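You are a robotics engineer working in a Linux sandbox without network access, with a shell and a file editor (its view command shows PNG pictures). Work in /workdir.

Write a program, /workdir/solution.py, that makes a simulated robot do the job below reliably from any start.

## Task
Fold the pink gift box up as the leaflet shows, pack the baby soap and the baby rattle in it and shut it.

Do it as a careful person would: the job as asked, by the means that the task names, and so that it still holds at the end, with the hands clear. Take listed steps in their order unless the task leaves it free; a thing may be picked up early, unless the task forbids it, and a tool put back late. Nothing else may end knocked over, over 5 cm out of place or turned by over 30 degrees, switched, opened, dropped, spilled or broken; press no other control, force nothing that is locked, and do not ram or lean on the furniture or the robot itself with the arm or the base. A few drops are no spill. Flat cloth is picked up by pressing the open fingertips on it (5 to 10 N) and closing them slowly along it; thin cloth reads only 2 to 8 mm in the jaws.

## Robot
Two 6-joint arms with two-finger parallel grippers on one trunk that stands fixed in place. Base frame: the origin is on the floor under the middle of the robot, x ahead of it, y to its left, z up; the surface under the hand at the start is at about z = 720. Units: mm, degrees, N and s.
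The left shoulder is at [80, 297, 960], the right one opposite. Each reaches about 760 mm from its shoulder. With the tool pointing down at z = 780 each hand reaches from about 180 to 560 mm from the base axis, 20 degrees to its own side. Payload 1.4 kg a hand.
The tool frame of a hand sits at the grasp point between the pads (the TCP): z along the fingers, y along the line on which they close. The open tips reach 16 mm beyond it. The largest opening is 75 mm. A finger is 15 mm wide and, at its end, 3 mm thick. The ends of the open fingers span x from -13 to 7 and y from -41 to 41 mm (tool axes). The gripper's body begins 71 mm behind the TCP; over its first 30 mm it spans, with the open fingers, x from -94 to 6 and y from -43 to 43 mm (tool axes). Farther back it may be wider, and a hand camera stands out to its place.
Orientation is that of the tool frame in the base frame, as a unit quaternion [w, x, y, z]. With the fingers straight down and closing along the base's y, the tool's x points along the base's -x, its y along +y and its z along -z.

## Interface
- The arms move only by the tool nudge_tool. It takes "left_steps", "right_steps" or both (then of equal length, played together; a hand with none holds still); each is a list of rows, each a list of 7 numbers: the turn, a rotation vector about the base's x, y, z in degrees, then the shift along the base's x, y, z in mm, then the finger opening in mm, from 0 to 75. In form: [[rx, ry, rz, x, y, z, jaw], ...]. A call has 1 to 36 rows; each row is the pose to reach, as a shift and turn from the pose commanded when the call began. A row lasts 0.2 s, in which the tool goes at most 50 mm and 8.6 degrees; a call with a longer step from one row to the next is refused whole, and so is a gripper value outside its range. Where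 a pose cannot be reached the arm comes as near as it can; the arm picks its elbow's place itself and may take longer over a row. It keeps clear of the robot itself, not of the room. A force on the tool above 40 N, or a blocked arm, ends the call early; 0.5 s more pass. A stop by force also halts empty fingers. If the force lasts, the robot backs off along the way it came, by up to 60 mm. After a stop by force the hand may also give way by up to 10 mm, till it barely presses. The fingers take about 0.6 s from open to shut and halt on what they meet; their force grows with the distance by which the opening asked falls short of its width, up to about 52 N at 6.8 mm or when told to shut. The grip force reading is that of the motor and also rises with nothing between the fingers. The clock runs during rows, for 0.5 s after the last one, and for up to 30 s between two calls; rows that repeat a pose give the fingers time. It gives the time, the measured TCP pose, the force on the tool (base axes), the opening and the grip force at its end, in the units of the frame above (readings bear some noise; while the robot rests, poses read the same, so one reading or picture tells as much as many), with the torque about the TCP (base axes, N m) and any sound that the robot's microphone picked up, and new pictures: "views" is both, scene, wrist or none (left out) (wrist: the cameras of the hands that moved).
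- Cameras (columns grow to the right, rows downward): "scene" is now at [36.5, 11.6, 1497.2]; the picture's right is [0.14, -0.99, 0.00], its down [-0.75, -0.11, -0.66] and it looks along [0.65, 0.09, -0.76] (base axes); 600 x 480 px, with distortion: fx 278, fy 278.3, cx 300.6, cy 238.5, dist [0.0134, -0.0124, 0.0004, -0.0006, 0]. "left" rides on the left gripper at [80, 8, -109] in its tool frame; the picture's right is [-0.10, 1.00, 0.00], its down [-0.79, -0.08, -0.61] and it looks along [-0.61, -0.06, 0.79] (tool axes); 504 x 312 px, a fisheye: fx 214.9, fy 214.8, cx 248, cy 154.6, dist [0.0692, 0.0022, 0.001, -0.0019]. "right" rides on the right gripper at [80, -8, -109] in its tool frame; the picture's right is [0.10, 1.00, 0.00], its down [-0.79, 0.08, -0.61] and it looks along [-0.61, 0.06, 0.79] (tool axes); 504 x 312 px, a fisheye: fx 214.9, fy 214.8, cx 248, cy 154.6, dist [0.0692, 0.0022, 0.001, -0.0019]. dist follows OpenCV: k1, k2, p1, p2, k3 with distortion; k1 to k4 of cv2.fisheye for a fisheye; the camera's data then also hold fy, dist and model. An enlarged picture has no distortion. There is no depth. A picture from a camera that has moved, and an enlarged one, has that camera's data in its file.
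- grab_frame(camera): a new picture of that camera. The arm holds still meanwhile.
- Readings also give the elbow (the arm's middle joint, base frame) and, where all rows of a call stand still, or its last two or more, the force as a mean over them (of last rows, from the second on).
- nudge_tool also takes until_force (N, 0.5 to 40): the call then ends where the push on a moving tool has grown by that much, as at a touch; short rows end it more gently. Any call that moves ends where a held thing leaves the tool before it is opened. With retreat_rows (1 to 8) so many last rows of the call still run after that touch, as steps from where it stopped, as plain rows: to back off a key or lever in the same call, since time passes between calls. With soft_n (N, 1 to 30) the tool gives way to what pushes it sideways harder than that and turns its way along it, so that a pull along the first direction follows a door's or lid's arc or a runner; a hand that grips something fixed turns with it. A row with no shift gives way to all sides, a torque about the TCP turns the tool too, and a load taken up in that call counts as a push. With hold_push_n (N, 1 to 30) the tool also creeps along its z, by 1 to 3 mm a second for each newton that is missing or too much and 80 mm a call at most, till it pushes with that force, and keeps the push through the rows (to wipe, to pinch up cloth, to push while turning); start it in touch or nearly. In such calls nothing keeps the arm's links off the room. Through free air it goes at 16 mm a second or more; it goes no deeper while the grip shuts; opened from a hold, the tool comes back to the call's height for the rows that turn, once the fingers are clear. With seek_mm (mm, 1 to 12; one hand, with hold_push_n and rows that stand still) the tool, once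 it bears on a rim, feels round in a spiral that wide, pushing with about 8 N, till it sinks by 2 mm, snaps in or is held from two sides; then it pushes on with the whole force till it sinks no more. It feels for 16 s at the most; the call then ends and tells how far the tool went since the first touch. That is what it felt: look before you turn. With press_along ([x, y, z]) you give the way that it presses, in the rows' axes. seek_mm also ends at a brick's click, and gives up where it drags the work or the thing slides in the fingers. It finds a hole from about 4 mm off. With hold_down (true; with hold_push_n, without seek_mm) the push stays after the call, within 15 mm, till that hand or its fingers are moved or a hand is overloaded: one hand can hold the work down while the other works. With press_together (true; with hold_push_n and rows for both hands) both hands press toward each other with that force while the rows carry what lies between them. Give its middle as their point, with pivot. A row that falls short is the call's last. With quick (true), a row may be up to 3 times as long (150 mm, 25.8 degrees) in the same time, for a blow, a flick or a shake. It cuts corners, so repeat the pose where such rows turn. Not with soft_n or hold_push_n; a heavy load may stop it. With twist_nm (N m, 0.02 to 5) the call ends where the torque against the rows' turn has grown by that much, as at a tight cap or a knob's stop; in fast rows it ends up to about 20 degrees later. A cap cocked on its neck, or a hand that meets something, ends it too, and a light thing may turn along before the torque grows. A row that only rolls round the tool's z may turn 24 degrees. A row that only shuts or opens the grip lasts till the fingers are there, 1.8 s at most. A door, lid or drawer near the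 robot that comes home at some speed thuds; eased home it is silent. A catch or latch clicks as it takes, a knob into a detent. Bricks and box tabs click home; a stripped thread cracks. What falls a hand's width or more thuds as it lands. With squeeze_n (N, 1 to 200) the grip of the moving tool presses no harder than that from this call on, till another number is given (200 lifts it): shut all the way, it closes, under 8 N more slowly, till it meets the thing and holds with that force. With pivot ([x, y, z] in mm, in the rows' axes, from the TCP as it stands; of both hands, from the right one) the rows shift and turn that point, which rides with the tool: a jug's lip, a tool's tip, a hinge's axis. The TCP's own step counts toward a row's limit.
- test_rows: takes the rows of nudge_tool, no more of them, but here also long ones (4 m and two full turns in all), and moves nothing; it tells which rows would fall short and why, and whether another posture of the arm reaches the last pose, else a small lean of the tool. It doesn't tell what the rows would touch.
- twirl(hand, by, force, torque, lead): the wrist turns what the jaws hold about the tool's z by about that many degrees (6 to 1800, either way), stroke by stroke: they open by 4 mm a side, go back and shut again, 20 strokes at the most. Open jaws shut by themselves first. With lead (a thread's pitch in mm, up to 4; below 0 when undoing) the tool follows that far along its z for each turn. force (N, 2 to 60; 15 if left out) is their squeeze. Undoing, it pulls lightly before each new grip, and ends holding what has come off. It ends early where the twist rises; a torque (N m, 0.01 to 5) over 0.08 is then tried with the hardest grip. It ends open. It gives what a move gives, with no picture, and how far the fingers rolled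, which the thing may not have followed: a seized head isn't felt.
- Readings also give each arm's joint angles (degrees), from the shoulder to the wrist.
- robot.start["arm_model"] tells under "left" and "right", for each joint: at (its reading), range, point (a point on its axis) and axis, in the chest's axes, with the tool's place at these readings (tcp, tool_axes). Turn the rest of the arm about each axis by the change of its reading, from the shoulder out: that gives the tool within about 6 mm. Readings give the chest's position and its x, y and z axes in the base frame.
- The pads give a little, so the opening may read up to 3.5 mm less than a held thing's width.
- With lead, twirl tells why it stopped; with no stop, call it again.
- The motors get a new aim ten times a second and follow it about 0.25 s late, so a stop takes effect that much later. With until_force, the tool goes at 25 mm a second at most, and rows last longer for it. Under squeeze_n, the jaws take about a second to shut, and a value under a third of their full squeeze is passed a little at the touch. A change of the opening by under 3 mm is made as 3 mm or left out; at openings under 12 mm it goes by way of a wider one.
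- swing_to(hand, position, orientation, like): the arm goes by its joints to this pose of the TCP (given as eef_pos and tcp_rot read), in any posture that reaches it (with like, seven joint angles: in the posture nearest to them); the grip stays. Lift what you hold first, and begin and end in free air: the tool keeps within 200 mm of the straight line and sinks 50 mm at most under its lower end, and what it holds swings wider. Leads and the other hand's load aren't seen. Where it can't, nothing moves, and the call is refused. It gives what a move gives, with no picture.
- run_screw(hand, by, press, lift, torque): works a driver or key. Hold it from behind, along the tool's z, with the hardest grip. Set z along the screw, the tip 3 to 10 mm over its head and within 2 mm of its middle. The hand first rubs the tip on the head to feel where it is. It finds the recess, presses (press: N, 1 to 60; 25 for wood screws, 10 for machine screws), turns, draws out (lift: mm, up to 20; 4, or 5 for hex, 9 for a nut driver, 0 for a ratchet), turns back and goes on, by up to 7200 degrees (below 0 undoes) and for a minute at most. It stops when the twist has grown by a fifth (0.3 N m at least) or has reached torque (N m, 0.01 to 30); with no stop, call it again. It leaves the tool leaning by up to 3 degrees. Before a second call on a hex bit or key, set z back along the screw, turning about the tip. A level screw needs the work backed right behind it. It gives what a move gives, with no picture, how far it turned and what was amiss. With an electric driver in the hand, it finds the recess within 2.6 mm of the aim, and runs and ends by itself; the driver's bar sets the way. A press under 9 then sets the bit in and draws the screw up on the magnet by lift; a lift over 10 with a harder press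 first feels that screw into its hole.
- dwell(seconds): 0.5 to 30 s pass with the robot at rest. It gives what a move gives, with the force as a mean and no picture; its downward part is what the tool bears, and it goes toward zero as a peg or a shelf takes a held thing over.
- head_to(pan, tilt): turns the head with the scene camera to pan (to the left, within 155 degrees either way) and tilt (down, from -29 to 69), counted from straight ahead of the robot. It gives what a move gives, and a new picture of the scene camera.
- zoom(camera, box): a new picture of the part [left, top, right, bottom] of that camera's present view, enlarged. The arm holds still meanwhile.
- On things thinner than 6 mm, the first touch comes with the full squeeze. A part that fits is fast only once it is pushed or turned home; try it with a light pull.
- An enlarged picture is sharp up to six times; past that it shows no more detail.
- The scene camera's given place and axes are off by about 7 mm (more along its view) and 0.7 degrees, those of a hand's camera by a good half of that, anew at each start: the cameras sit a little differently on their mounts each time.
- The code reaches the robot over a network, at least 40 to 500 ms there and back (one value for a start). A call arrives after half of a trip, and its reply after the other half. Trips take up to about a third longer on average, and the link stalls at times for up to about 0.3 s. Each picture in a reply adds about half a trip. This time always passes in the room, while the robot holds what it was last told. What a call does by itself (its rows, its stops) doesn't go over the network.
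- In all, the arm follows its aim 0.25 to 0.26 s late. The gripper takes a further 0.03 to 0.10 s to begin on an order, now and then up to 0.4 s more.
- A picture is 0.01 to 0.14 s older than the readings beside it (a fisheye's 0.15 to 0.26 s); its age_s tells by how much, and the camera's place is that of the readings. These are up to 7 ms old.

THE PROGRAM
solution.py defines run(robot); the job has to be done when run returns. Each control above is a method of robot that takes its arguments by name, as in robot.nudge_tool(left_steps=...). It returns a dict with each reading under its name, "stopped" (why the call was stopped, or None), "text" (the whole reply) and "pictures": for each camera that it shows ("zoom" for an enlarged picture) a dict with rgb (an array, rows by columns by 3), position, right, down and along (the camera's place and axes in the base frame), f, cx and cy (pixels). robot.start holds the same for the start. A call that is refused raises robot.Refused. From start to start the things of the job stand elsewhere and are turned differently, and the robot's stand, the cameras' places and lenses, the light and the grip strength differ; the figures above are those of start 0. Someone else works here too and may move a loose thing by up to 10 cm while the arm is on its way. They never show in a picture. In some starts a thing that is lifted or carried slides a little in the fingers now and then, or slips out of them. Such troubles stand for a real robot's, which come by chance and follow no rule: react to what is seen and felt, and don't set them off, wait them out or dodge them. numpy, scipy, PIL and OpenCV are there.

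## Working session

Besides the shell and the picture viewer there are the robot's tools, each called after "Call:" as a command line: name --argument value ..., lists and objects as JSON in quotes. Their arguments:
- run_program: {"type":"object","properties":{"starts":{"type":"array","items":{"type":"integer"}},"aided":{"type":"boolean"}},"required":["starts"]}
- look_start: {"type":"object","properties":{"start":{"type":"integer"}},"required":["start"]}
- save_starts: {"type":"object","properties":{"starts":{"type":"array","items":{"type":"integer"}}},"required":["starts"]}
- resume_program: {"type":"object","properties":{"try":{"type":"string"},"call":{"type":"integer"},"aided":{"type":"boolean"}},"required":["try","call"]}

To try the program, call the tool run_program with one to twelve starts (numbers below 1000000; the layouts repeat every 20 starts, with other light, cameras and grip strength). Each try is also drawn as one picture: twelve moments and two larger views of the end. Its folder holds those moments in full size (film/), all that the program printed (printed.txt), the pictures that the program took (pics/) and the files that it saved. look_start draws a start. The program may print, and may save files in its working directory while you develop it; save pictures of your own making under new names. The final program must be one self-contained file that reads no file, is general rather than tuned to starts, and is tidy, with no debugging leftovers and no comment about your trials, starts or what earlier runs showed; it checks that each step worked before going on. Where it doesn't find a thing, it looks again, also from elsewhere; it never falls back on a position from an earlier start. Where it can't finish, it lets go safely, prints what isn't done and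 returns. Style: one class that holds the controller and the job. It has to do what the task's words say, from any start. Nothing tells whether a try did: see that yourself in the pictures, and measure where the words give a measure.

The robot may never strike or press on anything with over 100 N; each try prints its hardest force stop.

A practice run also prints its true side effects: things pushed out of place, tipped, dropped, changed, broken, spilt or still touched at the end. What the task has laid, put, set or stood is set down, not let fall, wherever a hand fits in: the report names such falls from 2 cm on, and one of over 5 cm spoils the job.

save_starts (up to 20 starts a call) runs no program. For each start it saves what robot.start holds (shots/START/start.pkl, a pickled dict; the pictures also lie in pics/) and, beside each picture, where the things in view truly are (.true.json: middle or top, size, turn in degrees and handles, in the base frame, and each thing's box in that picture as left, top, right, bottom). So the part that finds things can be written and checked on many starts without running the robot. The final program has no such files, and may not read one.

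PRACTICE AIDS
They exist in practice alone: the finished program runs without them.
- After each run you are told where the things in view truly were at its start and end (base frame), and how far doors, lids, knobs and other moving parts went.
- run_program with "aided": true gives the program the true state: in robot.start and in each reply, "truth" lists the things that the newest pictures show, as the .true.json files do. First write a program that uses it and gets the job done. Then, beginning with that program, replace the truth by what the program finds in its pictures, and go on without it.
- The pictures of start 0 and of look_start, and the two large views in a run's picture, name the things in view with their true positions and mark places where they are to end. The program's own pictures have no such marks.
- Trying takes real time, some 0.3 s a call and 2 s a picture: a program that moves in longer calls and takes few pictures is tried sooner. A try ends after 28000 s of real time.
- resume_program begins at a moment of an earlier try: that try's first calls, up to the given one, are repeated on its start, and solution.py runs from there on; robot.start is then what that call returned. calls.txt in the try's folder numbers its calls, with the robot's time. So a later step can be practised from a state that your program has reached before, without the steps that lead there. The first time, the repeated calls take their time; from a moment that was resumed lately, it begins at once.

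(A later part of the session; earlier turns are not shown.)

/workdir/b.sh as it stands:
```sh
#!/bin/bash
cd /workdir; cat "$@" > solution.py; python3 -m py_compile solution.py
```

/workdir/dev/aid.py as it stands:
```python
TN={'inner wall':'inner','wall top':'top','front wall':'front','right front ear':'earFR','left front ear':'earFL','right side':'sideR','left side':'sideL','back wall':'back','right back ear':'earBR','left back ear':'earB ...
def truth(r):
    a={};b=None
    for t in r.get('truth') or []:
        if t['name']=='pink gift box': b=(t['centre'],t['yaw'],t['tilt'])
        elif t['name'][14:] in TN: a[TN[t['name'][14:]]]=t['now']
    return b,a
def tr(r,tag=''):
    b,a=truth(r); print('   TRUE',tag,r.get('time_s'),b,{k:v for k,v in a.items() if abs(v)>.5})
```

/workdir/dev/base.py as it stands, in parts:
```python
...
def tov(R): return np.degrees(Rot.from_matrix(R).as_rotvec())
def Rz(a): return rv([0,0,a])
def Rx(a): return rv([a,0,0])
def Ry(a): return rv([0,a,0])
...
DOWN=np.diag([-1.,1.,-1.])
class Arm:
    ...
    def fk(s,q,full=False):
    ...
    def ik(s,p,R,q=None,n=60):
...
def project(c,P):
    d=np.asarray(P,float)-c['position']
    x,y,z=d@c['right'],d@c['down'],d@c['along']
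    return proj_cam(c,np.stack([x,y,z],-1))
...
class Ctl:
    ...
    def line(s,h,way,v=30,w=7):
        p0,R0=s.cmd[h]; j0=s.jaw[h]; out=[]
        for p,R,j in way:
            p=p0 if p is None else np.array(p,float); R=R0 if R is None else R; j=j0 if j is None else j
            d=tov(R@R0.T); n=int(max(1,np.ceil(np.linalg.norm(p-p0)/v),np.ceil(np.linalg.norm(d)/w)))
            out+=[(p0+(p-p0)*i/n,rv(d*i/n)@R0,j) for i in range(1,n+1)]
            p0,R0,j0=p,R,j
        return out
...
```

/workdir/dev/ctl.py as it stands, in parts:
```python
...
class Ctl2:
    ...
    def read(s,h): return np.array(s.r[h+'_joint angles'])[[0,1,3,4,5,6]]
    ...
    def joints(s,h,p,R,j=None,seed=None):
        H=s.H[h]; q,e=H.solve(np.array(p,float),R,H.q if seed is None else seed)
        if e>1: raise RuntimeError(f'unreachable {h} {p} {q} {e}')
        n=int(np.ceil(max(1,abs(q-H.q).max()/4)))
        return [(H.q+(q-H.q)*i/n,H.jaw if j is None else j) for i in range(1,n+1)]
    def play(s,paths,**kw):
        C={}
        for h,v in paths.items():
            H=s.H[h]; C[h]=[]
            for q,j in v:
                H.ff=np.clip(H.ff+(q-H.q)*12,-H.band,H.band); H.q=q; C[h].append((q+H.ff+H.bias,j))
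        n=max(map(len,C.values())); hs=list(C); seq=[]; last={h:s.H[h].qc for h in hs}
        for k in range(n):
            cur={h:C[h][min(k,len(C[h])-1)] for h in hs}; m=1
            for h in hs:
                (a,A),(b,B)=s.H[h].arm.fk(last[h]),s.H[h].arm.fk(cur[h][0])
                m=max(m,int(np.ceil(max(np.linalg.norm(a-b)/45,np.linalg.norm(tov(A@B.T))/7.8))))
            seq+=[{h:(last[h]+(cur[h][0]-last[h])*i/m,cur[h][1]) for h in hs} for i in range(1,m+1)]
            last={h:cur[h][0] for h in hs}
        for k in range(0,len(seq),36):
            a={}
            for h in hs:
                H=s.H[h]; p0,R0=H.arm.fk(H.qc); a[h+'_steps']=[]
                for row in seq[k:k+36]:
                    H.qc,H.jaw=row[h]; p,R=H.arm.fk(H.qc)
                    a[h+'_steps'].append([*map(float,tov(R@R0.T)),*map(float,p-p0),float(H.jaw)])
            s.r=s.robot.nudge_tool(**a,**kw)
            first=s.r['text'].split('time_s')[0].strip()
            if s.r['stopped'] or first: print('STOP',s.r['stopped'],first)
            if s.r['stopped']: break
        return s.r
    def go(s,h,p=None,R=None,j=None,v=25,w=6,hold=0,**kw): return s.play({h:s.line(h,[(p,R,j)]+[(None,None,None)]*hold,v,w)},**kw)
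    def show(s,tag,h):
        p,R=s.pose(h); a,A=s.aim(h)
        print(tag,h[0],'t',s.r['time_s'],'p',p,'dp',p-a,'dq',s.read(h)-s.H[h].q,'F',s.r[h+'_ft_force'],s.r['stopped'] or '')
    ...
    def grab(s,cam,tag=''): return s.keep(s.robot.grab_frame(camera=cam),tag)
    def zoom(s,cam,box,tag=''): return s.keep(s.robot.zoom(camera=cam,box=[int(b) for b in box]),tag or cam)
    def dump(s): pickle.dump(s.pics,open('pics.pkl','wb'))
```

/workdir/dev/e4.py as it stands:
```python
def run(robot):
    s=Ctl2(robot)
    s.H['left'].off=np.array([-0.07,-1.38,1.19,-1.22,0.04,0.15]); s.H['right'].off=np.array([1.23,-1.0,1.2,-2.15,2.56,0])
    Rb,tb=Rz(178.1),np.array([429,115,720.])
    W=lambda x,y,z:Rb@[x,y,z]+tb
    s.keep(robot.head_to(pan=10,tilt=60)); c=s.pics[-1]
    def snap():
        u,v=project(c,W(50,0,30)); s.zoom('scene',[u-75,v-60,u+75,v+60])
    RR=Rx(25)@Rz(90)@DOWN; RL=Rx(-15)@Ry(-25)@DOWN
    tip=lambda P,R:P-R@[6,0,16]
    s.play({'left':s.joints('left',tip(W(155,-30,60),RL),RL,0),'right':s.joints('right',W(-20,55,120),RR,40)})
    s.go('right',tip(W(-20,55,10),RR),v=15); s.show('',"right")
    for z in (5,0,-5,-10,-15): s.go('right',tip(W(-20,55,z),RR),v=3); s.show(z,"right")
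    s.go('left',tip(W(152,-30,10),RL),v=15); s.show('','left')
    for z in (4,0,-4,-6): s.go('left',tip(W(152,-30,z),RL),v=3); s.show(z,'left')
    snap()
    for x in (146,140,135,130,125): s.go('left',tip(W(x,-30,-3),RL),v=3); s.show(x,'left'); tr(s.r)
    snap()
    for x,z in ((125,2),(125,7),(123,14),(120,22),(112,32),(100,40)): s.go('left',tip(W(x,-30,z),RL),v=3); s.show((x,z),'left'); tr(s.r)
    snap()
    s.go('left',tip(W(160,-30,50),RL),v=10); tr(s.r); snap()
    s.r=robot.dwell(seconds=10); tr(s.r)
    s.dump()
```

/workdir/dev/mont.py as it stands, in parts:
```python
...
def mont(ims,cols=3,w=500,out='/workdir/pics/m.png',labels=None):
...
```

Call:
run_program --starts '[0]' --aided true

```text
start 0: the program ran to its end; ended at 46 s after 30 calls; force stops 0; side effects: gift box is still touched; picture: runs/006_start0/film.png
truly, at the start (base frame, mm): pink gift box middle [429.0, 115.0, 721.0], turned 178.0 degrees; baby soap middle [547.0, 313.0, 729.0], turned 113.0 degrees; pink gift box inside top [429.0, 113.0, 723.0], turned 178.0 degrees; baby rattle middle [533.0, -309.0, 729.0], turned 130.0 degrees; pink gift box inner wall middle [434.0, 268.0, 721.0], turned to -0.0 degrees (shut 90.0, open 0.0); pink gift box wall top middle [433.0, 238.0, 721.0], turned to -0.0 degrees (shut 90.0, open 0.0); pink gift box front wall middle [432.0, 208.0, 721.0], turned to -0.0 degrees (shut 90.0, open 0.0); pink gift box right front ear middle [319.0, 211.0, 721.0], turned to -0.0 degrees (shut 90.0, open 0.0); pink gift box left front ear middle [545.0, 204.0, 721.0], turned to -0.0 degrees (shut 90.0, open 0.0); pink gift box right side middle [316.0, 119.0, 721.0], turned to -0.0 degrees (shut 90.0, open 0.0); pink gift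 box left side middle [542.0, 112.0, 721.0], turned to -0.0 degrees (shut 90.0, open 0.0); pink gift box back wall middle [426.0, 22.0, 721.0], turned to -0.0 degrees (shut 90.0, open 0.0); pink gift box right back ear middle [313.0, 26.0, 721.0], turned to 0.0 degrees (shut 90.0, open 0.0); pink gift box left back ear middle [539.0, 19.0, 721.0], turned to 0.0 degrees (shut 90.0, open 0.0); pink gift box lid middle [423.0, -66.0, 721.0], turned to -0.0 degrees (shut 90.0, open 0.0); pink gift box right lid wing middle [321.0, -66.0, 721.0], turned to 0.0 degrees (shut 90.0, open 0.0)
truly, at the end (base frame, mm): pink gift box middle [430.0, 116.0, 721.0], turned 178.0 degrees; baby soap middle [547.0, 314.0, 729.0], turned 113.0 degrees; pink gift box inside top [430.0, 115.0, 723.0], turned 178.0 degrees; baby rattle middle [533.0, -309.0, 729.0], turned 130.0 degrees; pink gift box back wall middle [427.0, 23.0, 721.0], turned to 0.0 degrees (shut 90.0, open 0.0); pink gift box left back ear middle [540.0, 21.0, 721.0], turned to 0.0 degrees (shut 90.0, open 0.0); pink gift box left side middle [543.0, 113.0, 721.0], turned to 0.0 degrees (shut 90.0, open 0.0); pink gift box lid middle [425.0, -65.0, 722.0], turned to -0.0 degrees (shut 90.0, open 0.0); pink gift box right back ear middle [314.0, 27.0, 721.0], turned to 0.0 degrees (shut 90.0, open 0.0); pink gift box right side middle [317.0, 120.0, 722.0], turned to 0.0 degrees (shut 90.0, open 0.0); pink gift box left lid wing middle [526.0, -71.0, 722.0], turned to 0.0 degrees (shut 90.0, open 0.0); pink gift box front wall middle [433.0, 210.0, 722.0], turned to -0.0 degrees (shut 90.0, open 0.0); pink gift box right front ear middle [320.0, 212.0, 722.0], turned to -0.0 degrees (shut 90.0, open 0.0); pink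 gift box right lid wing middle [323.0, -65.0, 722.0], turned to -0.0 degrees (shut 90.0, open 0.0); pink gift box left front ear middle [546.0, 206.0, 722.0], turned to -0.0 degrees (shut 90.0, open 0.0); pink gift box wall top middle [433.0, 240.0, 722.0], turned to -0.0 degrees (shut 90.0, open 0.0)
truly, parts that move: pink gift box inner wall turns from 90 (shut) to 0 (open) degrees: -0 at the start, -0 to -0 on the way, -0 at the end; pink gift box wall top turns from 90 (shut) to 0 (open) degrees: -0 at the start, -0 to -0 on the way, -0 at the end; pink gift box front wall turns from 90 (shut) to 0 (open) degrees: -0 at the start, -0 to -0 on the way, -0 at the end; pink gift box right front ear turns from 90 (shut) to 0 (open) degrees: -0 at the start, -0 to -0 on the way, -0 at the end; pink gift box left front ear turns from 90 (shut) to 0 (open) degrees: -0 at the start, -0 to -0 on the way, -0 at the end; pink gift box right side turns from 90 (shut) to 0 (open) degrees: -0 at the start, -0 to -0 on the way, 0 at the end; pink gift box left side turns from 90 (shut) to 0 (open) degrees: -0 at the start, -0 to -0 on the way, 0 at the end; pink gift box back wall turns from 90 (shut) to 0 (open) degrees: -0 at the start, -0 to -0 on the way, 0 at the end
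-15.8  -5.7  22.7  -0.1  -1.2] F [3.2, -1.2, -0.7] 
4 l t 15.5 p [282.5 155.1 801.8] dp [ 5.7  0.7 61.3] dq [ -0.6 -17.9  -5.8  24.9  -0.1  -1.2] F [2.5, -0.7, -1.2] 
0 l t 16.6 p [282.5 155.1 801.8] dp [ 5.7  0.7 65.3] dq [ -0.6 -19.4  -5.8  26.4  -0.1  -1.2] F [3.4, -0.3, -1.2] 
-4 l t 17.7 p [282.5 155.1 801.8] dp [ 5.7  0.7 69.3] dq [ -0.6 -20.8  -5.8  27.9  -0.1  -1.2] F [3.0, -0.5, -0.5] 
-6 l t 18.6 p [282.5 155.1 801.8] dp [ 5.7  0.7 71.3] dq [ -0.6 -21.6  -5.8  28.6  -0.1  -1.2] F [4.1, -0.4, -1.4] 
146 l t 20.1 p [300.4 146.6 814.8] dp [17.7 -7.6 81.3] dq [ -0.2 -21.3  -7.3  26.9   0.1  -0.5] F [-0.9, -1.0, -2.9] 
   TRUE  20.1 ([429.0, 115.0, 721.0], 178.0, 0) {}
140 l t 21.4 p [298.2 148.6 809.2] dp [ 9.4 -5.4 75.7] dq [  0.3 -20.5  -6.1  26.2   0.3  -0.1] F [-5.0, 0.3, 0.8] 
   TRUE  21.4 ([429.0, 115.0, 721.0], 178.0, 0) {}
135 l t 22.5 p [304.2 148.2 809.5] dp [10.4 -5.7 76. ] dq [  0.2 -19.9  -6.1  25.6   0.4   0.4] F [-4.5, 1.0, 0.5] 
   TRUE  22.5 ([429.0, 116.0, 721.0], 178.0, 0) {}
130 l t 23.6 p [308.4 148.6 808.3] dp [ 9.7 -5.1 74.8] dq [  0.2 -19.2  -6.   24.9   0.4   0.4] F [-3.6, 1.7, 0.7] 
   TRUE  23.6 ([429.0, 116.0, 721.0], 178.0, 0) {}
125 l t 24.7 p [315.4 147.4 810.2] dp [11.7 -6.2 76.8] dq [  0.2 -19.   -6.1  24.3   0.3   0.4] F [-4.4, 1.6, 0.2] 
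   TRUE  24.7 ([429.0, 116.0, 721.0], 178.0, 0) {}
(125, 2) l t 26.0 p [322.3 143.7 820.1] dp [18.6 -9.9 81.7] dq [  0.2 -18.4  -7.6  24.2   0.2   0.4] F [-1.4, -0.9, -2.1] 
   TRUE  26.0 ([429.0, 116.0, 721.0], 178.0, 0) {}
(125, 7) l t 27.1 p [321.2 143.9 824.6] dp [17.5 -9.7 81.2] dq [  0.1 -18.   -7.8  23.9  -0.1   0.4] F [-0.3, -0.6, -3.3] 
   TRUE  27.1 ([429.0, 116.0, 721.0], 178.0, 0) {}
(123, 14) l t 28.4 p [323.2 144.2 830.7] dp [17.5 -9.3 80.3] dq [  0.1 -16.8  -8.3  23.4   0.    0.5] F [-0.2, -0.7, -2.2] 
   TRUE  28.4 ([429.0, 116.0, 721.0], 178.0, 0) {}
(120, 22) l t 29.7 p [326.4 144.3 839.5] dp [17.7 -9.1 81.1] dq [  0.1 -15.9  -9.   23.1   0.1   0.4] F [-0.6, -0.9, -3.8] 
   TRUE  29.7 ([429.0, 116.0, 721.0], 178.0, 0) {}
(112, 32) l t 31.4 p [334.4 143.9 850.3] dp [17.7 -9.2 81.9] dq [  0.1 -14.4  -9.8  22.4   0.    0.5] F [-1.4, -0.7, -2.9] 
   TRUE  31.4 ([429.0, 116.0, 721.0], 178.0, 0) {}
(100, 40) l t 33.1 p [348.4 142.9 864.4] dp [19.6 -9.8 87.9] dq [  0.2 -14.  -10.3  21.3   0.    0.5] F [-2.3, 0.1, -2.0] 
   TRUE  33.1 ([429.0, 116.0, 721.0], 178.0, 0) {}
   TRUE  35.4 ([430.0, 116.0, 721.0], 178.0, 0) {}
   TRUE  46.4 ([430.0, 116.0, 721.0], 178.0, 0) {}
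```

```bash
cd /workdir; cat $(ls -d runs/* | tail -1)/printed.txt | head -22; python3 dev/mont.py l 4 380 1:
```

```text
 r t 8.1 p [444.1  55.3 744.3] dp [-3.1 -2.7 -2.8] dq [-0.  -0.   0.6  0.2 -0.  -0.1] F [0.0, 1.0, 0.9] 
5 r t 9.2 p [445.   56.1 740. ] dp [-2.1 -1.9 -2. ] dq [-0.  -0.1  0.6 -0.1 -0.  -0.1] F [-0.4, 0.9, 1.8] 
0 r t 10.2 p [445.7  57.1 739. ] dp [-1.5 -1.   2. ] dq [-0.  -0.5  0.6  0.1 -0.1 -0.1] F [-0.4, -0.3, 4.0] 
-5 r t 11.3 p [445.4  56.8 738.2] dp [-1.8 -1.2  6.1] dq [-0.  -1.   0.5  0.8 -0.1 -0.1] F [-2.9, -2.4, 5.4] 
-10 r t 12.4 p [445.6  56.6 738.2] dp [-1.6 -1.5 11.2] dq [-0.1 -1.6  0.4  1.4 -0.3 -0.1] F [-3.7, -3.3, 7.4] 
-15 r t 13.5 p [445.4  56.8 737.5] dp [-1.7 -1.2 15.4] dq [-0.1 -2.1  0.4  1.9 -0.4 -0.1] F [-5.0, -3.5, 9.8] 
 l t 14.4 p [282.5 155.1 801.8] dp [ 5.7  0.7 55.3] dq [ -0.6 -15.8  -5.7  22.7  -0.1  -1.2] F [3.2, -1.2, -0.7] 
4 l t 15.5 p [282.5 155.1 801.8] dp [ 5.7  0.7 61.3] dq [ -0.6 -17.9  -5.8  24.9  -0.1  -1.2] F [2.5, -0.7, -1.2] 
0 l t 16.6 p [282.5 155.1 801.8] dp [ 5.7  0.7 65.3] dq [ -0.6 -19.4  -5.8  26.4  -0.1  -1.2] F [3.4, -0.3, -1.2] 
-4 l t 17.7 p [282.5 155.1 801.8] dp [ 5.7  0.7 69.3] dq [ -0.6 -20.8  -5.8  27.9  -0.1  -1.2] F [3.0, -0.5, -0.5] 
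-6 l t 18.6 p [282.5 155.1 801.8] dp [ 5.7  0.7 71.3] dq [ -0.6 -21.6  -5.8  28.6  -0.1  -1.2] F [4.1, -0.4, -1.4] 
146 l t 20.1 p [300.4 146.6 814.8] dp [17.7 -7.6 81.3] dq [ -0.2 -21.3  -7.3  26.9   0.1  -0.5] F [-0.9, -1.0, -2.9] 
   TRUE  20.1 ([429.0, 115.0, 721.0], 178.0, 0) {}
140 l t 21.4 p [298.2 148.6 809.2] dp [ 9.4 -5.4 75.7] dq [  0.3 -20.5  -6.1  26.2   0.3  -0.1] F [-5.0, 0.3, 0.8] 
   TRUE  21.4 ([429.0, 115.0, 721.0], 178.0, 0) {}
135 l t 22.5 p [304.2 148.2 809.5] dp [10.4 -5.7 76. ] dq [  0.2 -19.9  -6.1  25.6   0.4   0.4] F [-4.5, 1.0, 0.5] 
   TRUE  22.5 ([429.0, 116.0, 721.0], 178.0, 0) {}
130 l t 23.6 p [308.4 148.6 808.3] dp [ 9.7 -5.1 74.8] dq [  0.2 -19.2  -6.   24.9   0.4   0.4] F [-3.6, 1.7, 0.7] 
   TRUE  23.6 ([429.0, 116.0, 721.0], 178.0, 0) {}
125 l t 24.7 p [315.4 147.4 810.2] dp [11.7 -6.2 76.8] dq [  0.2 -19.   -6.1  24.3   0.3   0.4] F [-4.4, 1.6, 0.2] 
   TRUE  24.7 ([429.0, 116.0, 721.0], 178.0, 0) {}
(125, 2) l t 26.0 p [322.3 143.7 820.1] dp [18.6 -9.9 81.7] dq [  0.2 -18.4  -7.6  24.2   0.2   0.4] F [-1.4, -0.9, -2.1] 
/workdir/runs/006_start0 5
```

View /workdir/pics/m.png

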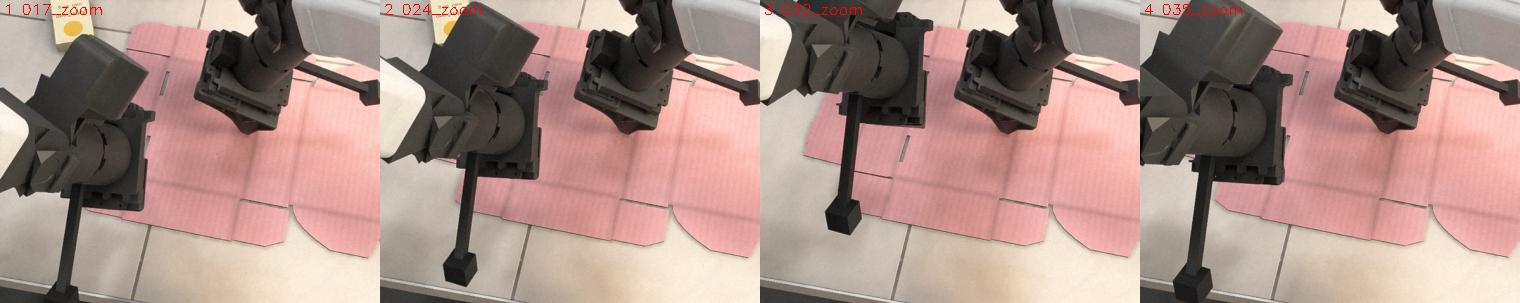

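```bash
cd /workdir; cat > dev/e5.py <<'E'
def run(robot):
    s=Ctl2(robot); H=s.H['left']
    s.play({'left':s.joints('left',[380,200,900],DOWN,0),'right':s.joints('right',[300,-450,950],DOWN,0)})
    def test(p,R):
        p0,R0=H.arm.fk(H.qc)
        t=robot.test_rows(left_steps=[[*map(float,tov(R@R0.T)),*map(float,np.array(p)-p0),0]])
        return t
    t=test([275,150,735],Rx(-15)@Ry(-25)@DOWN); print(t)
    t=test([375,150,735],Rx(-15)@Ry(-25)@DOWN); print(t)
    out=[]
    for name,R in (('down',DOWN),('out25',Ry(-25)@DOWN),('in20',Ry(20)@DOWN),('r-90',Rz(-90)@DOWN),('r-90,t40',Rx(-40)@Rz(-90)@DOWN),('r-135',Rz(-135)@DOWN),('r45',Rz(45)@DOWN),('t40',Rx(-40)@DOWN)):
        for y in (0,150):
            for x in (180,220,260,300,340):
                t=test([x,y,735],R); q,e=H.arm.ik(np.array([x,y,735.]),R,H.q)
                out.append((name,x,y,q,e,t['text']))
    pickle.dump(out,open('t.pkl','wb'))
E
./b.sh dev/base.py dev/ctl.py dev/aid.py dev/e5.py
```

```text
(no output)
```

Call:
run_program --starts '[9]'

```text
start 9: the program ran to its end; ended at 13 s after 83 calls; force stops 0; side effects: none; picture: runs/007_start9/film.png
truly, at the start (base frame, mm): pink gift box middle [388.0, 127.0, 721.0], turned 155.0 degrees; baby soap middle [602.0, 291.0, 729.0], turned -119.0 degrees; pink gift box inside top [388.0, 126.0, 723.0], turned 155.0 degrees; baby rattle middle [578.0, -238.0, 729.0], turned 117.0 degrees; cabinet top panel middle [334.0, -715.0, 740.0], turned -94.0 degrees; screwdriver middle [680.0, -369.0, 731.0], turned 84.0 degrees; pink gift box right front ear middle [325.0, 259.0, 721.0], turned to -0.0 degrees (shut 90.0, open 0.0); pink gift box inner wall middle [453.0, 265.0, 721.0], turned to -0.0 degrees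 (shut 90.0, open 0.0); pink gift box wall top middle [441.0, 239.0, 721.0], turned to -0.0 degrees (shut 90.0, open 0.0); pink gift box front wall middle [428.0, 212.0, 721.0], turned to -0.0 degrees (shut 90.0, open 0.0); pink gift box lid flap middle [276.0, -112.0, 721.0], turned to 0.0 degrees (shut 90.0, open 0.0); pink gift box right side middle [286.0, 175.0, 721.0], turned to -0.0 degrees (shut 90.0, open 0.0)
truly, at the end (base frame, mm): pink gift box middle [388.0, 127.0, 721.0], turned 155.0 degrees; baby soap middle [602.0, 291.0, 729.0], turned -119.0 degrees; pink gift box inside top [388.0, 126.0, 723.0], turned 155.0 degrees; baby rattle middle [578.0, -238.0, 729.0], turned 117.0 degrees; pink gift box front wall middle [428.0, 212.0, 721.0], turned to -0.0 degrees (shut 90.0, open 0.0); pink gift box wall top middle [441.0, 239.0, 721.0], turned to -0.0 degrees (shut 90.0, open 0.0); pink gift box right front ear middle [325.0, 259.0, 721.0], turned to -0.0 degrees (shut 90.0, open 0.0); pink gift box right side middle [286.0, 175.0, 721.0], turned to -0.0 degrees (shut 90.0, open 0.0); pink gift box inner wall middle [453.0, 265.0, 721.0], turned to -0.0 degrees (shut 90.0, open 0.0); pink gift box left front ear middle [530.0, 163.0, 721.0], turned to -0.0 degrees (shut 90.0, open 0.0); pink gift box back wall middle [349.0, 43.0, 721.0], turned to -0.0 degrees (shut 90.0, open 0.0); pink gift box left side middle [491.0, 79.0, 721.0], turned to -0.0 degrees (shut 90.0, open 0.0); pink gift box right back ear middle [247.0, 92.0, 721.0], turned to 0.0 degrees (shut 90.0, open 0.0); pink gift box left back ear middle [451.0, -5.0, 721.0], turned to 0.0 degrees (shut 90.0, open 0.0); pink gift box lid middle [311.0, -37.0, 721.0], turned to -0.0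 degrees (shut 90.0, open 0.0); pink gift box right lid wing middle [218.0, 4.0, 721.0], turned to 0.0 degrees (shut 90.0, open 0.0)
truly, parts that move: pink gift box right front ear turns from 90 (shut) to 0 (open) degrees: -0 at the start, -0 to -0 on the way, -0 at the end; pink gift box inner wall turns from 90 (shut) to 0 (open) degrees: -0 at the start, -0 to -0 on the way, -0 at the end; pink gift box wall top turns from 90 (shut) to 0 (open) degrees: -0 at the start, -0 to -0 on the way, -0 at the end; pink gift box front wall turns from 90 (shut) to 0 (open) degrees: -0 at the start, -0 to -0 on the way, -0 at the end; pink gift box lid flap turns from 90 (shut) to 0 (open) degrees: 0 at the start, 0 to 0 on the way, 0 at the end; pink gift box right side turns from 90 (shut) to 0 (open) degrees: -0 at the start, -0 to -0 on the way, -0 at the end; pink gift box left front ear turns from 90 (shut) to 0 (open) degrees: -0 at the start, -0 to -0 on the way, -0 at the end; pink gift box back wall turns from 90 (shut) to 0 (open) degrees: -0 at the start, -0 to -0 on the way, -0 at the end
{'stopped': None, 'text': "left hand would fall short: row 1 (row 1: the arm would meet the robot's body; short by 48.0 mm and 7.0 degrees; no clear posture reaches the last pose from here; it does with the tool turned by [-27.0, -3.0, -12.0] degrees about the base axes)", 'left hand would fall short': "row 1 (row 1: the arm would meet the robot's body; short by 48.0 mm and 7.0 degrees; no clear posture reaches the last pose from here; it does with the tool turned by [-27.0, -3.0, -12.0] degrees about the base axes)", 'pictures': {}}
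{'stopped': None, 'text': 'every row is in reach', 'every row is in reach': '', 'pictures': {}}
```

```bash
cd /workdir; python3 -c "
import pickle,glob,numpy as np
np.set_printoptions(precision=0,suppress=True)
for n,x,y,q,e,t in pickle.load(open(sorted(glob.glob('runs/*'))[-1]+'/t.pkl','rb')):
    if 'short' in t or e>1: print(n,x,y,q,round(e),t[:130].replace('\n',' '))
"
```

```text
down 180 0 [ 61.  37. 117.  26.  90.  61.] 0 left hand would fall short: row 1 (row 1: the arm would meet the robot's body; short by 40.0 mm and 0.0 degrees; no clear posture 
down 220 0 [ 56.  41. 110.  29.  90.  56.] 0 left hand would fall short: row 1 (row 1: the arm would meet the robot's body; short by 37.0 mm and 0.0 degrees; no clear posture 
down 260 0 [ 51.  44. 103.  33.  90.  51.] 0 left hand would fall short: row 1 (row 1: the arm would meet the robot's body; short by 9.0 mm and 0.0 degrees; no clear posture r
down 180 150 [ 42.  22. 148.  11.  90.  42.] 0 left hand would fall short: row 1 (row 1: the arm would meet the robot's body; short by 32.0 mm and 0.0 degrees; no clear posture 
down 220 150 [ 36.  26. 140.  14.  90.  36.] 0 left hand would fall short: row 1 (row 1: the arm would meet the robot's body; short by 28.0 mm and 0.0 degrees; no clear posture 
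down 260 150 [ 32.  30. 132.  18.  90.  32.] 0 left hand would fall short: row 1 (row 1: the arm would meet the robot's body; short by 6.0 mm and 0.0 degrees; no clear posture r
out25 180 0 [ 73.  32. 127.  14. 114.  72.] 0 left hand would fall short: row 1 (row 1: the arm would meet the robot's body; short by 102.0 mm and 9.0 degrees; no clear posture
out25 220 0 [ 67.  33. 124.  12. 113.  65.] 0 left hand would fall short: row 1 (row 1: the arm would meet the robot's body; short by 93.0 mm and 8.0 degrees; no clear posture 
out25 260 0 [ 61.  35. 120.  11. 112.  58.] 0 left hand would fall short: row 1 (row 1: the arm would meet the robot's body; short by 76.0 mm and 7.0 degrees; no clear posture 
out25 300 0 [ 55.  38. 115.  12. 110.  52.] 0 left hand would fall short: row 1 (row 1: the arm would meet the robot's body; short by 22.0 mm and 2.0 degrees; no clear posture 
out25 180 150 [ 59.  13. 163. -10. 111.  57.] 0 left hand would fall short: row 1 (row 1: the arm would meet the robot's body; short by 81.0 mm and 8.0 degrees; no clear posture 
out25 220 150 [ 49.  16. 158. -12. 109.  46.] 0 left hand would fall short: row 1 (row 1: the arm would meet the robot's body; short by 72.0 mm and 8.0 degrees; no clear posture 
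out25 260 150 [ 42.  20. 152. -11. 106.  39.] 0 left hand would fall short: row 1 (row 1: the arm would meet the robot's body; short by 55.0 mm and 8.0 degrees; no clear posture 
out25 300 150 [ 36.  23. 145. -10. 104.  33.] 0 left hand would fall short: row 1 (row 1: the arm would meet the robot's body; short by 15.0 mm and 2.0 degrees; no clear posture 
r-90 180 0 [ 71.  41. 110.  29.  90. -19.] 0 left hand would fall short: row 1 (row 1: the arm would meet the robot's body; short by 34.0 mm and 9.0 degrees; no clear posture 
r-90 180 150 [ 58.  23. 146.  11.  90. -32.] 0 left hand would fall short: row 1 (row 1: the arm would meet the robot's body; short by 27.0 mm and 9.0 degrees; no clear posture 
r-90,t40 180 0 [ 62.  28. 150. -35.  73. -22.] 0 left hand would fall short: row 1 (row 1: the arm would meet the robot's body; short by 41.0 mm and 12.0 degrees; no clear posture
r-90,t40 180 150 [ 33.  19. 173. -36.  57. -50.] 0 left hand would fall short: row 1 (row 1: the arm would meet the robot's body; short by 33.0 mm and 12.0 degrees; no clear posture
r-135 180 0 [ 75.  38. 116.  26.  90. -60.] 0 left hand would fall short: row 1 (row 1: the arm would meet the robot's body; short by 74.0 mm and 31.0 degrees; no clear posture
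r-135 220 0 [ 69.  39. 113.  28.  90. -66.] 0 left hand would fall short: row 1 (row 1: the arm would meet the robot's body; short by 41.0 mm and 19.0 degrees; no clear posture
r-135 180 150 [ 64.  19. 152.   8.  90. -71.] 0 left hand would fall short: row 1 (row 1: the arm would meet the robot's body; short by 59.0 mm and 31.0 degrees; no clear posture
r-135 220 150 [ 55.  22. 148.  11.  90. -80.] 0 left hand would fall short: row 1 (row 1: the arm would meet the robot's body; short by 31.0 mm and 18.0 degrees; no clear posture
r45 180 0 [ 61.  33. 126.  21.  90. 106.] 0 left hand would fall short: row 1 (row 1: the arm would meet the robot's body; short by 40.0 mm and 6.0 degrees; no clear posture 
r45 220 0 [ 55.  36. 120.  24.  90. 100.] 0 left hand would fall short: row 1 (row 1: the arm would meet the robot's body; short by 35.0 mm and 5.0 degrees; no clear posture 
r45 180 150 [ 38.  18. 155.   7.  90.  83.] 0 left hand would fall short: row 1 (row 1: the arm would meet the robot's body; short by 32.0 mm and 6.0 degrees; no clear posture 
r45 220 150 [ 32.  22. 147.  11.  90.  77.] 0 left hand would fall short: row 1 (row 1: the arm would meet the robot's body; short by 27.0 mm and 5.0 degrees; no clear posture 
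t40 180 0 [ 50.  36. 149. -37.  65.  57.] 0 left hand would fall short: row 1 (row 1: the arm would meet the robot's body; short by 85.0 mm and 11.0 degrees; no clear posture
t40 220 0 [ 43.  37. 142. -29.  62.  51.] 0 left hand would fall short: row 1 (row 1: the arm would meet the robot's body; short by 67.0 mm and 9.0 degrees; no clear posture 
t40 260 0 [ 38.  39. 134. -21.  60.  46.] 0 left hand would fall short: row 1 (row 1: the arm would meet the robot's body; short by 16.0 mm and 2.0 degrees; no clear posture 
t40 180 150 [ 15.  31. 163. -26.  52.  19.] 0 left hand would fall short: row 1 (row 1: the arm would meet the robot's body; short by 68.0 mm and 11.0 degrees; no clear posture
t40 220 150 [ 12.  32. 154. -15.  51.  15.] 0 left hand would fall short: row 1 (row 1: the arm would meet the robot's body; short by 51.0 mm and 9.0 degrees; no clear posture 
t40 260 150 [ 10.  34. 144.  -6.  51.  13.] 0 left hand would fall short: row 1 (row 1: the arm would meet the robot's body; short by 11.0 mm and 2.0 degrees; no clear posture 
```

```bash
cd /workdir
cat > dev/t6.py <<'E'
exec(open('dev/base.py').read())
import sys; sys.path.insert(0,'dev'); from mont import mont
ims=[]
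for i in range(20):
    c=pickle.load(open(f'shots/{i}/start.pkl','rb'))['pictures']['scene']
    S=.27; X,Y=np.meshgrid(np.arange(950,100,-1/S),np.arange(650,-650,-1/S),indexing='ij')
    uv=project(c,np.stack([X,Y,0*X+720],-1)).astype(np.float32); im=cv2.remap(c['rgb'],uv[...,0],uv[...,1],cv2.INTER_LINEAR)[...,::-1].copy()
    for x in (200,400,600,800): cv2.line(im,(0,int((950-x)*S)),(999,int((950-x)*S)),(255,100,0),1)
    for y in (-300,0,300): cv2.line(im,(int((650-y)*S),0),(int((650-y)*S),999),(255,100,0),1)
    ims.append(im)
mont(ims,4,351,labels=list(range(20)))
E
python3 dev/t6.py
```

```text
(no output)
```

View /workdir/pics/m.png

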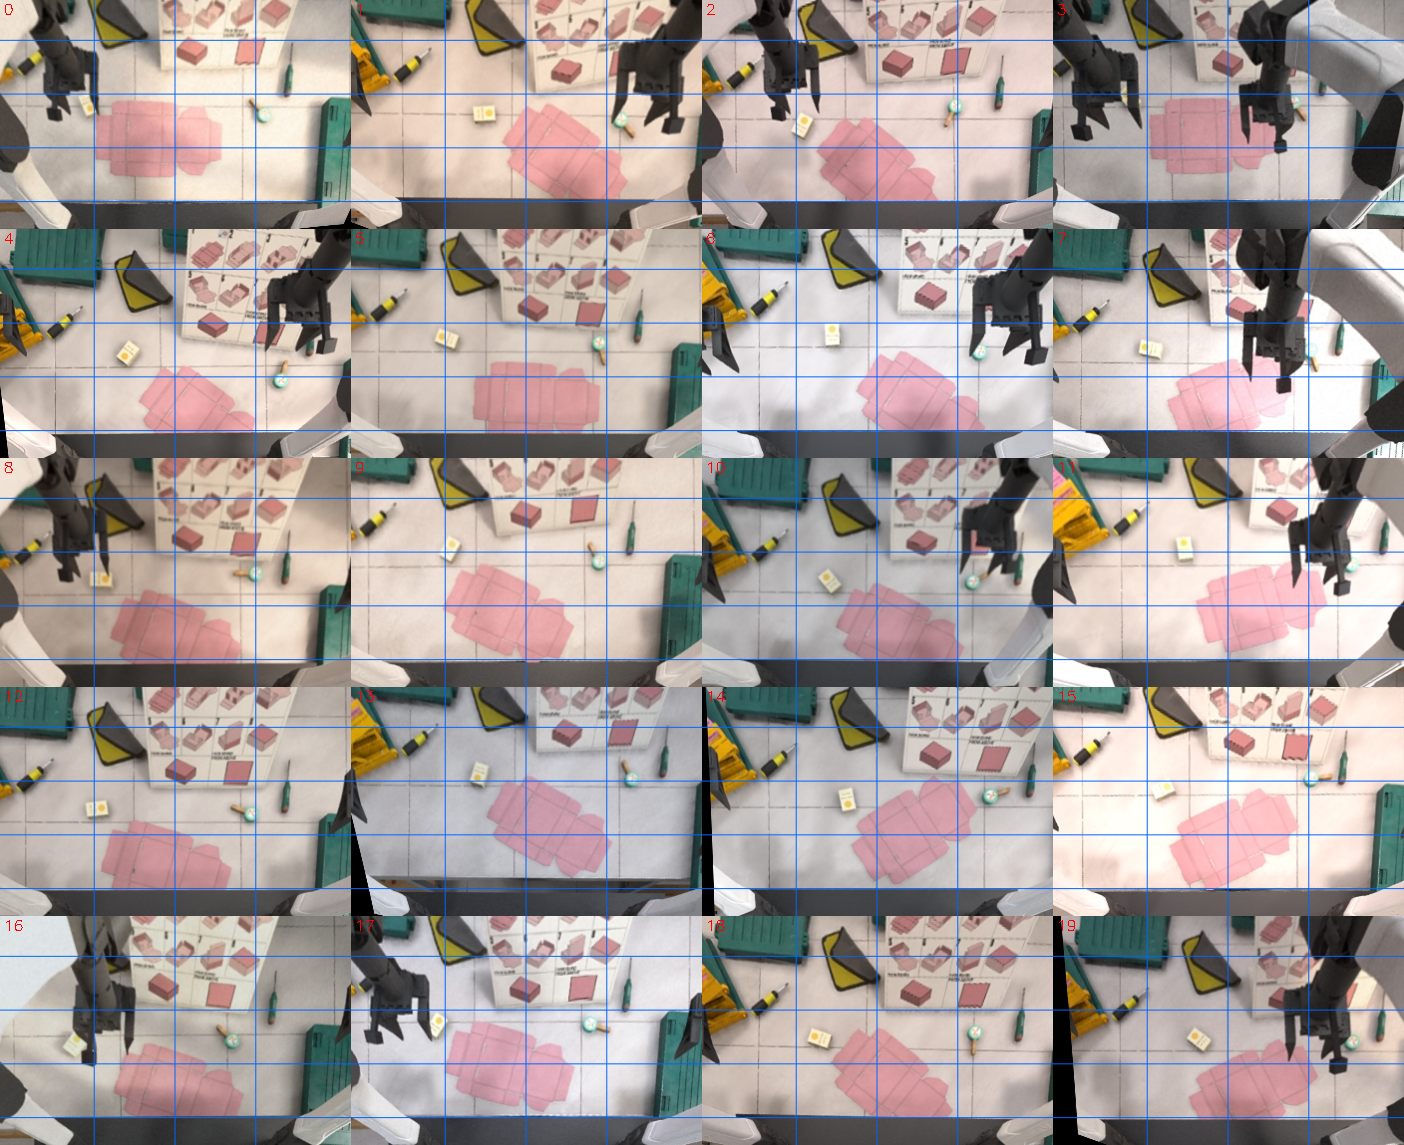

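```bash
cd /workdir
python3 - <<'E'
s=open('dev/ctl.py').read()
s=s.replace("""            first=s.r['text'].split('time_s')[0].strip()
            if s.r['stopped'] or first: print('STOP',s.r['stopped'],first)
""","""            odd=[l for l in s.r['text'].split('\\n') if not l.startswith(('time_s','left_','right_','chest','head','left joints','right joints'))]
            if s.r['stopped'] or odd: print('STOP',s.r['stopped'],odd)
""")
open('dev/ctl.py','w').write(s)
s=open('dev/e4.py').read()
s=s.replace("RL=Rx(-15)@Ry(-25)@DOWN","RL=Ry(-15)@Rz(-92)@DOWN").replace("tip=lambda P,R:P-R@[6,0,16]","tip=lambda P,R:P-R@[0,0,16]")
s=s.replace("for z in (5,0,-5,-10,-15): s.go('right',tip(W(-20,55,z),RR),v=3); s.show(z,\"right\")","s.go('right',tip(W(-20,55,-15),RR),v=4)")
s=s.replace("u,v=project(c,W(50,0,30)); s.zoom('scene',[u-75,v-60,u+75,v+60])","u,v=project(c,W(50,0,30)); s.zoom('scene',[u-75,v-60,u+75,v+60]); s.grab('left'); s.grab('right'); s.grab('scene')")
s=s.replace("tr(s.r)\n    snap()\n    for x,z","\n    snap()\n    for x,z")
open('dev/e4.py','w').write(s)
E
./b.sh dev/base.py dev/ctl.py dev/aid.py dev/e4.py
```

```text
(no output)
```

Call:
run_program --starts '[0]' --aided true

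```text
start 0: the program ran to its end; ended at 47 s after 38 calls; force stops 0; side effects: gift box is still touched; picture: runs/008_start0/film.png
truly, at the start (base frame, mm): pink gift box middle [429.0, 115.0, 721.0], turned 178.0 degrees; baby soap middle [547.0, 313.0, 729.0], turned 113.0 degrees; pink gift box inside top [429.0, 113.0, 723.0], turned 178.0 degrees; baby rattle middle [533.0, -309.0, 729.0], turned 130.0 degrees; pink gift box inner wall middle [434.0, 268.0, 721.0], turned to -0.0 degrees (shut 90.0, open 0.0); pink gift box wall top middle [433.0, 238.0, 721.0], turned to -0.0 degrees (shut 90.0, open 0.0); pink gift box front wall middle [432.0, 208.0, 721.0], turned to -0.0 degrees (shut 90.0, open 0.0); pink gift box right front ear middle [319.0, 211.0, 721.0], turned to -0.0 degrees (shut 90.0, open 0.0); pink gift box left front ear middle [545.0, 204.0, 721.0], turned to -0.0 degrees (shut 90.0, open 0.0); pink gift box right side middle [316.0, 119.0, 721.0], turned to -0.0 degrees (shut 90.0, open 0.0); pink gift box left side middle [542.0, 112.0, 721.0], turned to -0.0 degrees (shut 90.0, open 0.0); pink gift box back wall middle [426.0, 22.0, 721.0], turned to -0.0 degrees (shut 90.0, open 0.0); pink gift box right back ear middle [313.0, 26.0, 721.0], turned to 0.0 degrees (shut 90.0, open 0.0); pink gift box left back ear middle [539.0, 19.0, 721.0], turned to 0.0 degrees (shut 90.0, open 0.0); pink gift box lid middle [423.0, -66.0, 721.0], turned to -0.0 degrees (shut 90.0, open 0.0); pink gift box right lid wing middle [321.0, -66.0, 721.0], turned to 0.0 degrees (shut 90.0, open 0.0)
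truly, at the end (base frame, mm): pink gift box middle [433.0, 118.0, 721.0], turned 178.0 degrees; baby soap middle [551.0, 316.0, 729.0], turned 114.0 degrees; pink gift box inside top [433.0, 116.0, 723.0], turned 178.0 degrees; baby rattle middle [533.0, -309.0, 729.0], turned 130.0 degrees; pink gift box back wall middle [429.0, 25.0, 721.0], turned to 0.0 degrees (shut 90.0, open 0.0); pink gift box right side middle [320.0, 122.0, 722.0], turned to 0.0 degrees (shut 90.0, open 0.0); pink gift box left back ear middle [542.0, 21.0, 722.0], turned to 0.0 degrees (shut 90.0, open 0.0); pink gift box right front ear middle [324.0, 215.0, 722.0], turned to 0.0 degrees (shut 90.0, open 0.0); pink gift box left side middle [546.0, 114.0, 722.0], turned to 0.0 degrees (shut 90.0, open 0.0); pink gift box lid middle [426.0, -63.0, 722.0], turned to -0.0 degrees (shut 90.0, open 0.0); pink gift box right back ear middle [316.0, 30.0, 722.0], turned to 0.0 degrees (shut 90.0, open 0.0); pink gift box left lid wing middle [527.0, -70.0, 722.0], turned to 0.0 degrees (shut 90.0, open 0.0); pink gift box front wall middle [436.0, 211.0, 722.0], turned to -0.0 degrees (shut 90.0, open 0.0); pink gift box right lid wing middle [324.0, -62.0, 722.0], turned to 0.0 degrees (shut 90.0, open 0.0); pink gift box left front ear middle [549.0, 206.0, 722.0], turned to 0.0 degrees (shut 90.0, open 0.0); pink gift box wall top middle [438.0, 241.0, 722.0], turned to 0.0 degrees (shut 90.0, open 0.0)
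truly, parts that move: pink gift box inner wall turns from 90 (shut) to 0 (open) degrees: -0 at the start, -0 to -0 on the way, 0 at the end; pink gift box wall top turns from 90 (shut) to 0 (open) degrees: -0 at the start, -0 to -0 on the way, 0 at the end; pink gift box front wall turns from 90 (shut) to 0 (open) degrees: -0 at the start, -0 to -0 on the way, -0 at the end; pink gift box right front ear turns from 90 (shut) to 0 (open) degrees: -0 at the start, -0 to -0 on the way, 0 at the end; pink gift box left front ear turns from 90 (shut) to 0 (open) degrees: -0 at the start, -0 to -0 on the way, 0 at the end; pink gift box right side turns from 90 (shut) to 0 (open) degrees: -0 at the start, -0 to -0 on the way, 0 at the end; pink gift box left side turns from 90 (shut) to 0 (open) degrees: -0 at the start, -0 to -0 on the way, 0 at the end; pink gift box back wall turns from 90 (shut) to 0 (open) degrees: -0 at the start, -0 to -0 on the way, 0 at the end
 r t 7.7 p [443.2  50.3 741.7] dp [-4.  -2.3 -2.8] dq [ 0.1  0.2  0.1  0.8 -0.1 -0.1] F [-0.4, 0.8, 2.3] 
 l t 11.3 p [267.9 157.8 742.8] dp [-6.   7.8 -2.6] dq [-0.   0.4  0.6  0.9  0.2  0.3] F [-0.3, -0.9, 2.2] 
4 l t 12.4 p [270.2 155.6 737.5] dp [-3.7  5.6 -1.9] dq [-0.1  0.2  0.6  0.3  0.1 -0. ] F [-0.3, 0.8, 4.8] 
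0 l t 13.5 p [270.2 156.1 737.3] dp [-3.7  6.1  1.8] dq [-0.1 -0.7  0.5  1.3  0.2 -0. ] F [-1.7, -0.7, 8.4] 
-4 l t 14.6 p [270.1 155.9 737. ] dp [-3.8  5.9  5.5] dq [-0.  -1.6  0.5  2.3  0.3 -0. ] F [-4.3, -0.4, 16.9] 
-6 l t 15.4 p [270.3 155.9 736.8] dp [-3.6  5.9  7.3] dq [ 0.1 -2.   0.5  2.7  0.5 -0. ] F [-6.2, -0.8, 18.9] 
146 l t 18.0 p [282.  146.4 739.9] dp [ 2.1 -3.4  7.5] dq [ 0.  -1.7 -0.4  1.5 -0.2  0. ] F [-1.9, -0.2, 1.2] 
140 l t 19.3 p [282.4 148.3 737.2] dp [-3.6 -1.3  4.8] dq [ 0.6 -0.9 -0.9  3.  -0.1  0.7] F [-6.5, 0.7, 13.0] 
135 l t 20.4 p [282.6 148.2 737.1] dp [-8.3 -1.3  4.6] dq [ 1.  -1.1 -0.7  3.8 -0.6  1. ] F [-8.0, 0.1, 13.4] 
130 l t 21.5 p [283.4 148.2 737.2] dp [-12.5  -1.1   4.8] dq [ 1.2 -1.3 -0.7  4.7 -1.2  1.3] F [-10.2, -0.4, 15.1] 
125 l t 22.6 p [284.1 148.7 736.9] dp [-16.8  -0.5   4.4] dq [ 1.3 -1.4 -0.6  5.6 -1.9  1.6] F [-10.0, -0.6, 17.2] 
(125, 2) l t 24.7 p [289.5 149.4 738.1] dp [-11.4   0.3   0.7] dq [ 0.2 -0.5 -0.6  3.9 -2.3  0.9] F [-2.5, -1.3, -1.9] 
   TRUE  24.7 ([431.0, 117.0, 721.0], 178.0, 0) {}
(125, 7) l t 25.8 p [289.8 149.1 739. ] dp [-11.1   0.   -3.5] dq [ 0.2  0.4 -0.6  2.7 -2.3  0.8] F [-1.5, -1.9, -3.5] 
   TRUE  25.8 ([432.0, 117.0, 721.0], 178.0, 0) {}
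(123, 14) l t 27.1 p [299.3 145.6 748.7] dp [-3.6 -3.4 -0.8] dq [ 0.1  0.  -0.5  1.  -1.5  0.3] F [0.2, -0.4, -2.5] 
   TRUE  27.1 ([432.0, 117.0, 721.0], 178.0, 0) {}
(120, 22) l t 28.4 p [304.6 144.2 757.3] dp [-1.3 -4.8 -0.2] dq [ 0.  -0.  -0.5  0.5 -1.4  0.3] F [0.0, 0.1, -3.2] 
   TRUE  28.4 ([432.0, 117.0, 721.0], 178.0, 0) {}
(112, 32) l t 30.0 p [312.2 144.6 767.5] dp [-1.7 -4.1  0. ] dq [ 0.1 -0.1 -0.4  0.6 -1.2  0.3] F [-1.3, -0.7, -2.8] 
   TRUE  30.0 ([432.0, 117.0, 721.0], 178.0, 0) {}
(100, 40) l t 31.7 p [323.9 145.4 775.5] dp [-2.  -2.9  0. ] dq [ 0.1 -0.  -0.4  0.6 -0.9  0.3] F [-0.3, -0.4, -2.5] 
   TRUE  31.7 ([432.0, 118.0, 721.0], 178.0, 0) {}
   TRUE  34.9 ([433.0, 118.0, 721.0], 178.0, 0) {}
   TRUE  46.6 ([433.0, 118.0, 721.0], 178.0, 0) {}
```

```bash
cd /workdir; cat $(ls -d runs/* | tail -1)/printed.txt | head -8; python3 dev/mont.py l 4 380 1::4 2::4 3::4
```

```text
 r t 7.7 p [443.2  50.3 741.7] dp [-4.  -2.3 -2.8] dq [ 0.1  0.2  0.1  0.8 -0.1 -0.1] F [-0.4, 0.8, 2.3] 
 l t 11.3 p [267.9 157.8 742.8] dp [-6.   7.8 -2.6] dq [-0.   0.4  0.6  0.9  0.2  0.3] F [-0.3, -0.9, 2.2] 
4 l t 12.4 p [270.2 155.6 737.5] dp [-3.7  5.6 -1.9] dq [-0.1  0.2  0.6  0.3  0.1 -0. ] F [-0.3, 0.8, 4.8] 
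0 l t 13.5 p [270.2 156.1 737.3] dp [-3.7  6.1  1.8] dq [-0.1 -0.7  0.5  1.3  0.2 -0. ] F [-1.7, -0.7, 8.4] 
-4 l t 14.6 p [270.1 155.9 737. ] dp [-3.8  5.9  5.5] dq [-0.  -1.6  0.5  2.3  0.3 -0. ] F [-4.3, -0.4, 16.9] 
-6 l t 15.4 p [270.3 155.9 736.8] dp [-3.6  5.9  7.3] dq [ 0.1 -2.   0.5  2.7  0.5 -0. ] F [-6.2, -0.8, 18.9] 
146 l t 18.0 p [282.  146.4 739.9] dp [ 2.1 -3.4  7.5] dq [ 0.  -1.7 -0.4  1.5 -0.2  0. ] F [-1.9, -0.2, 1.2] 
140 l t 19.3 p [282.4 148.3 737.2] dp [-3.6 -1.3  4.8] dq [ 0.6 -0.9 -0.9  3.  -0.1  0.7] F [-6.5, 0.7, 13.0] 
/workdir/runs/008_start0 17
```

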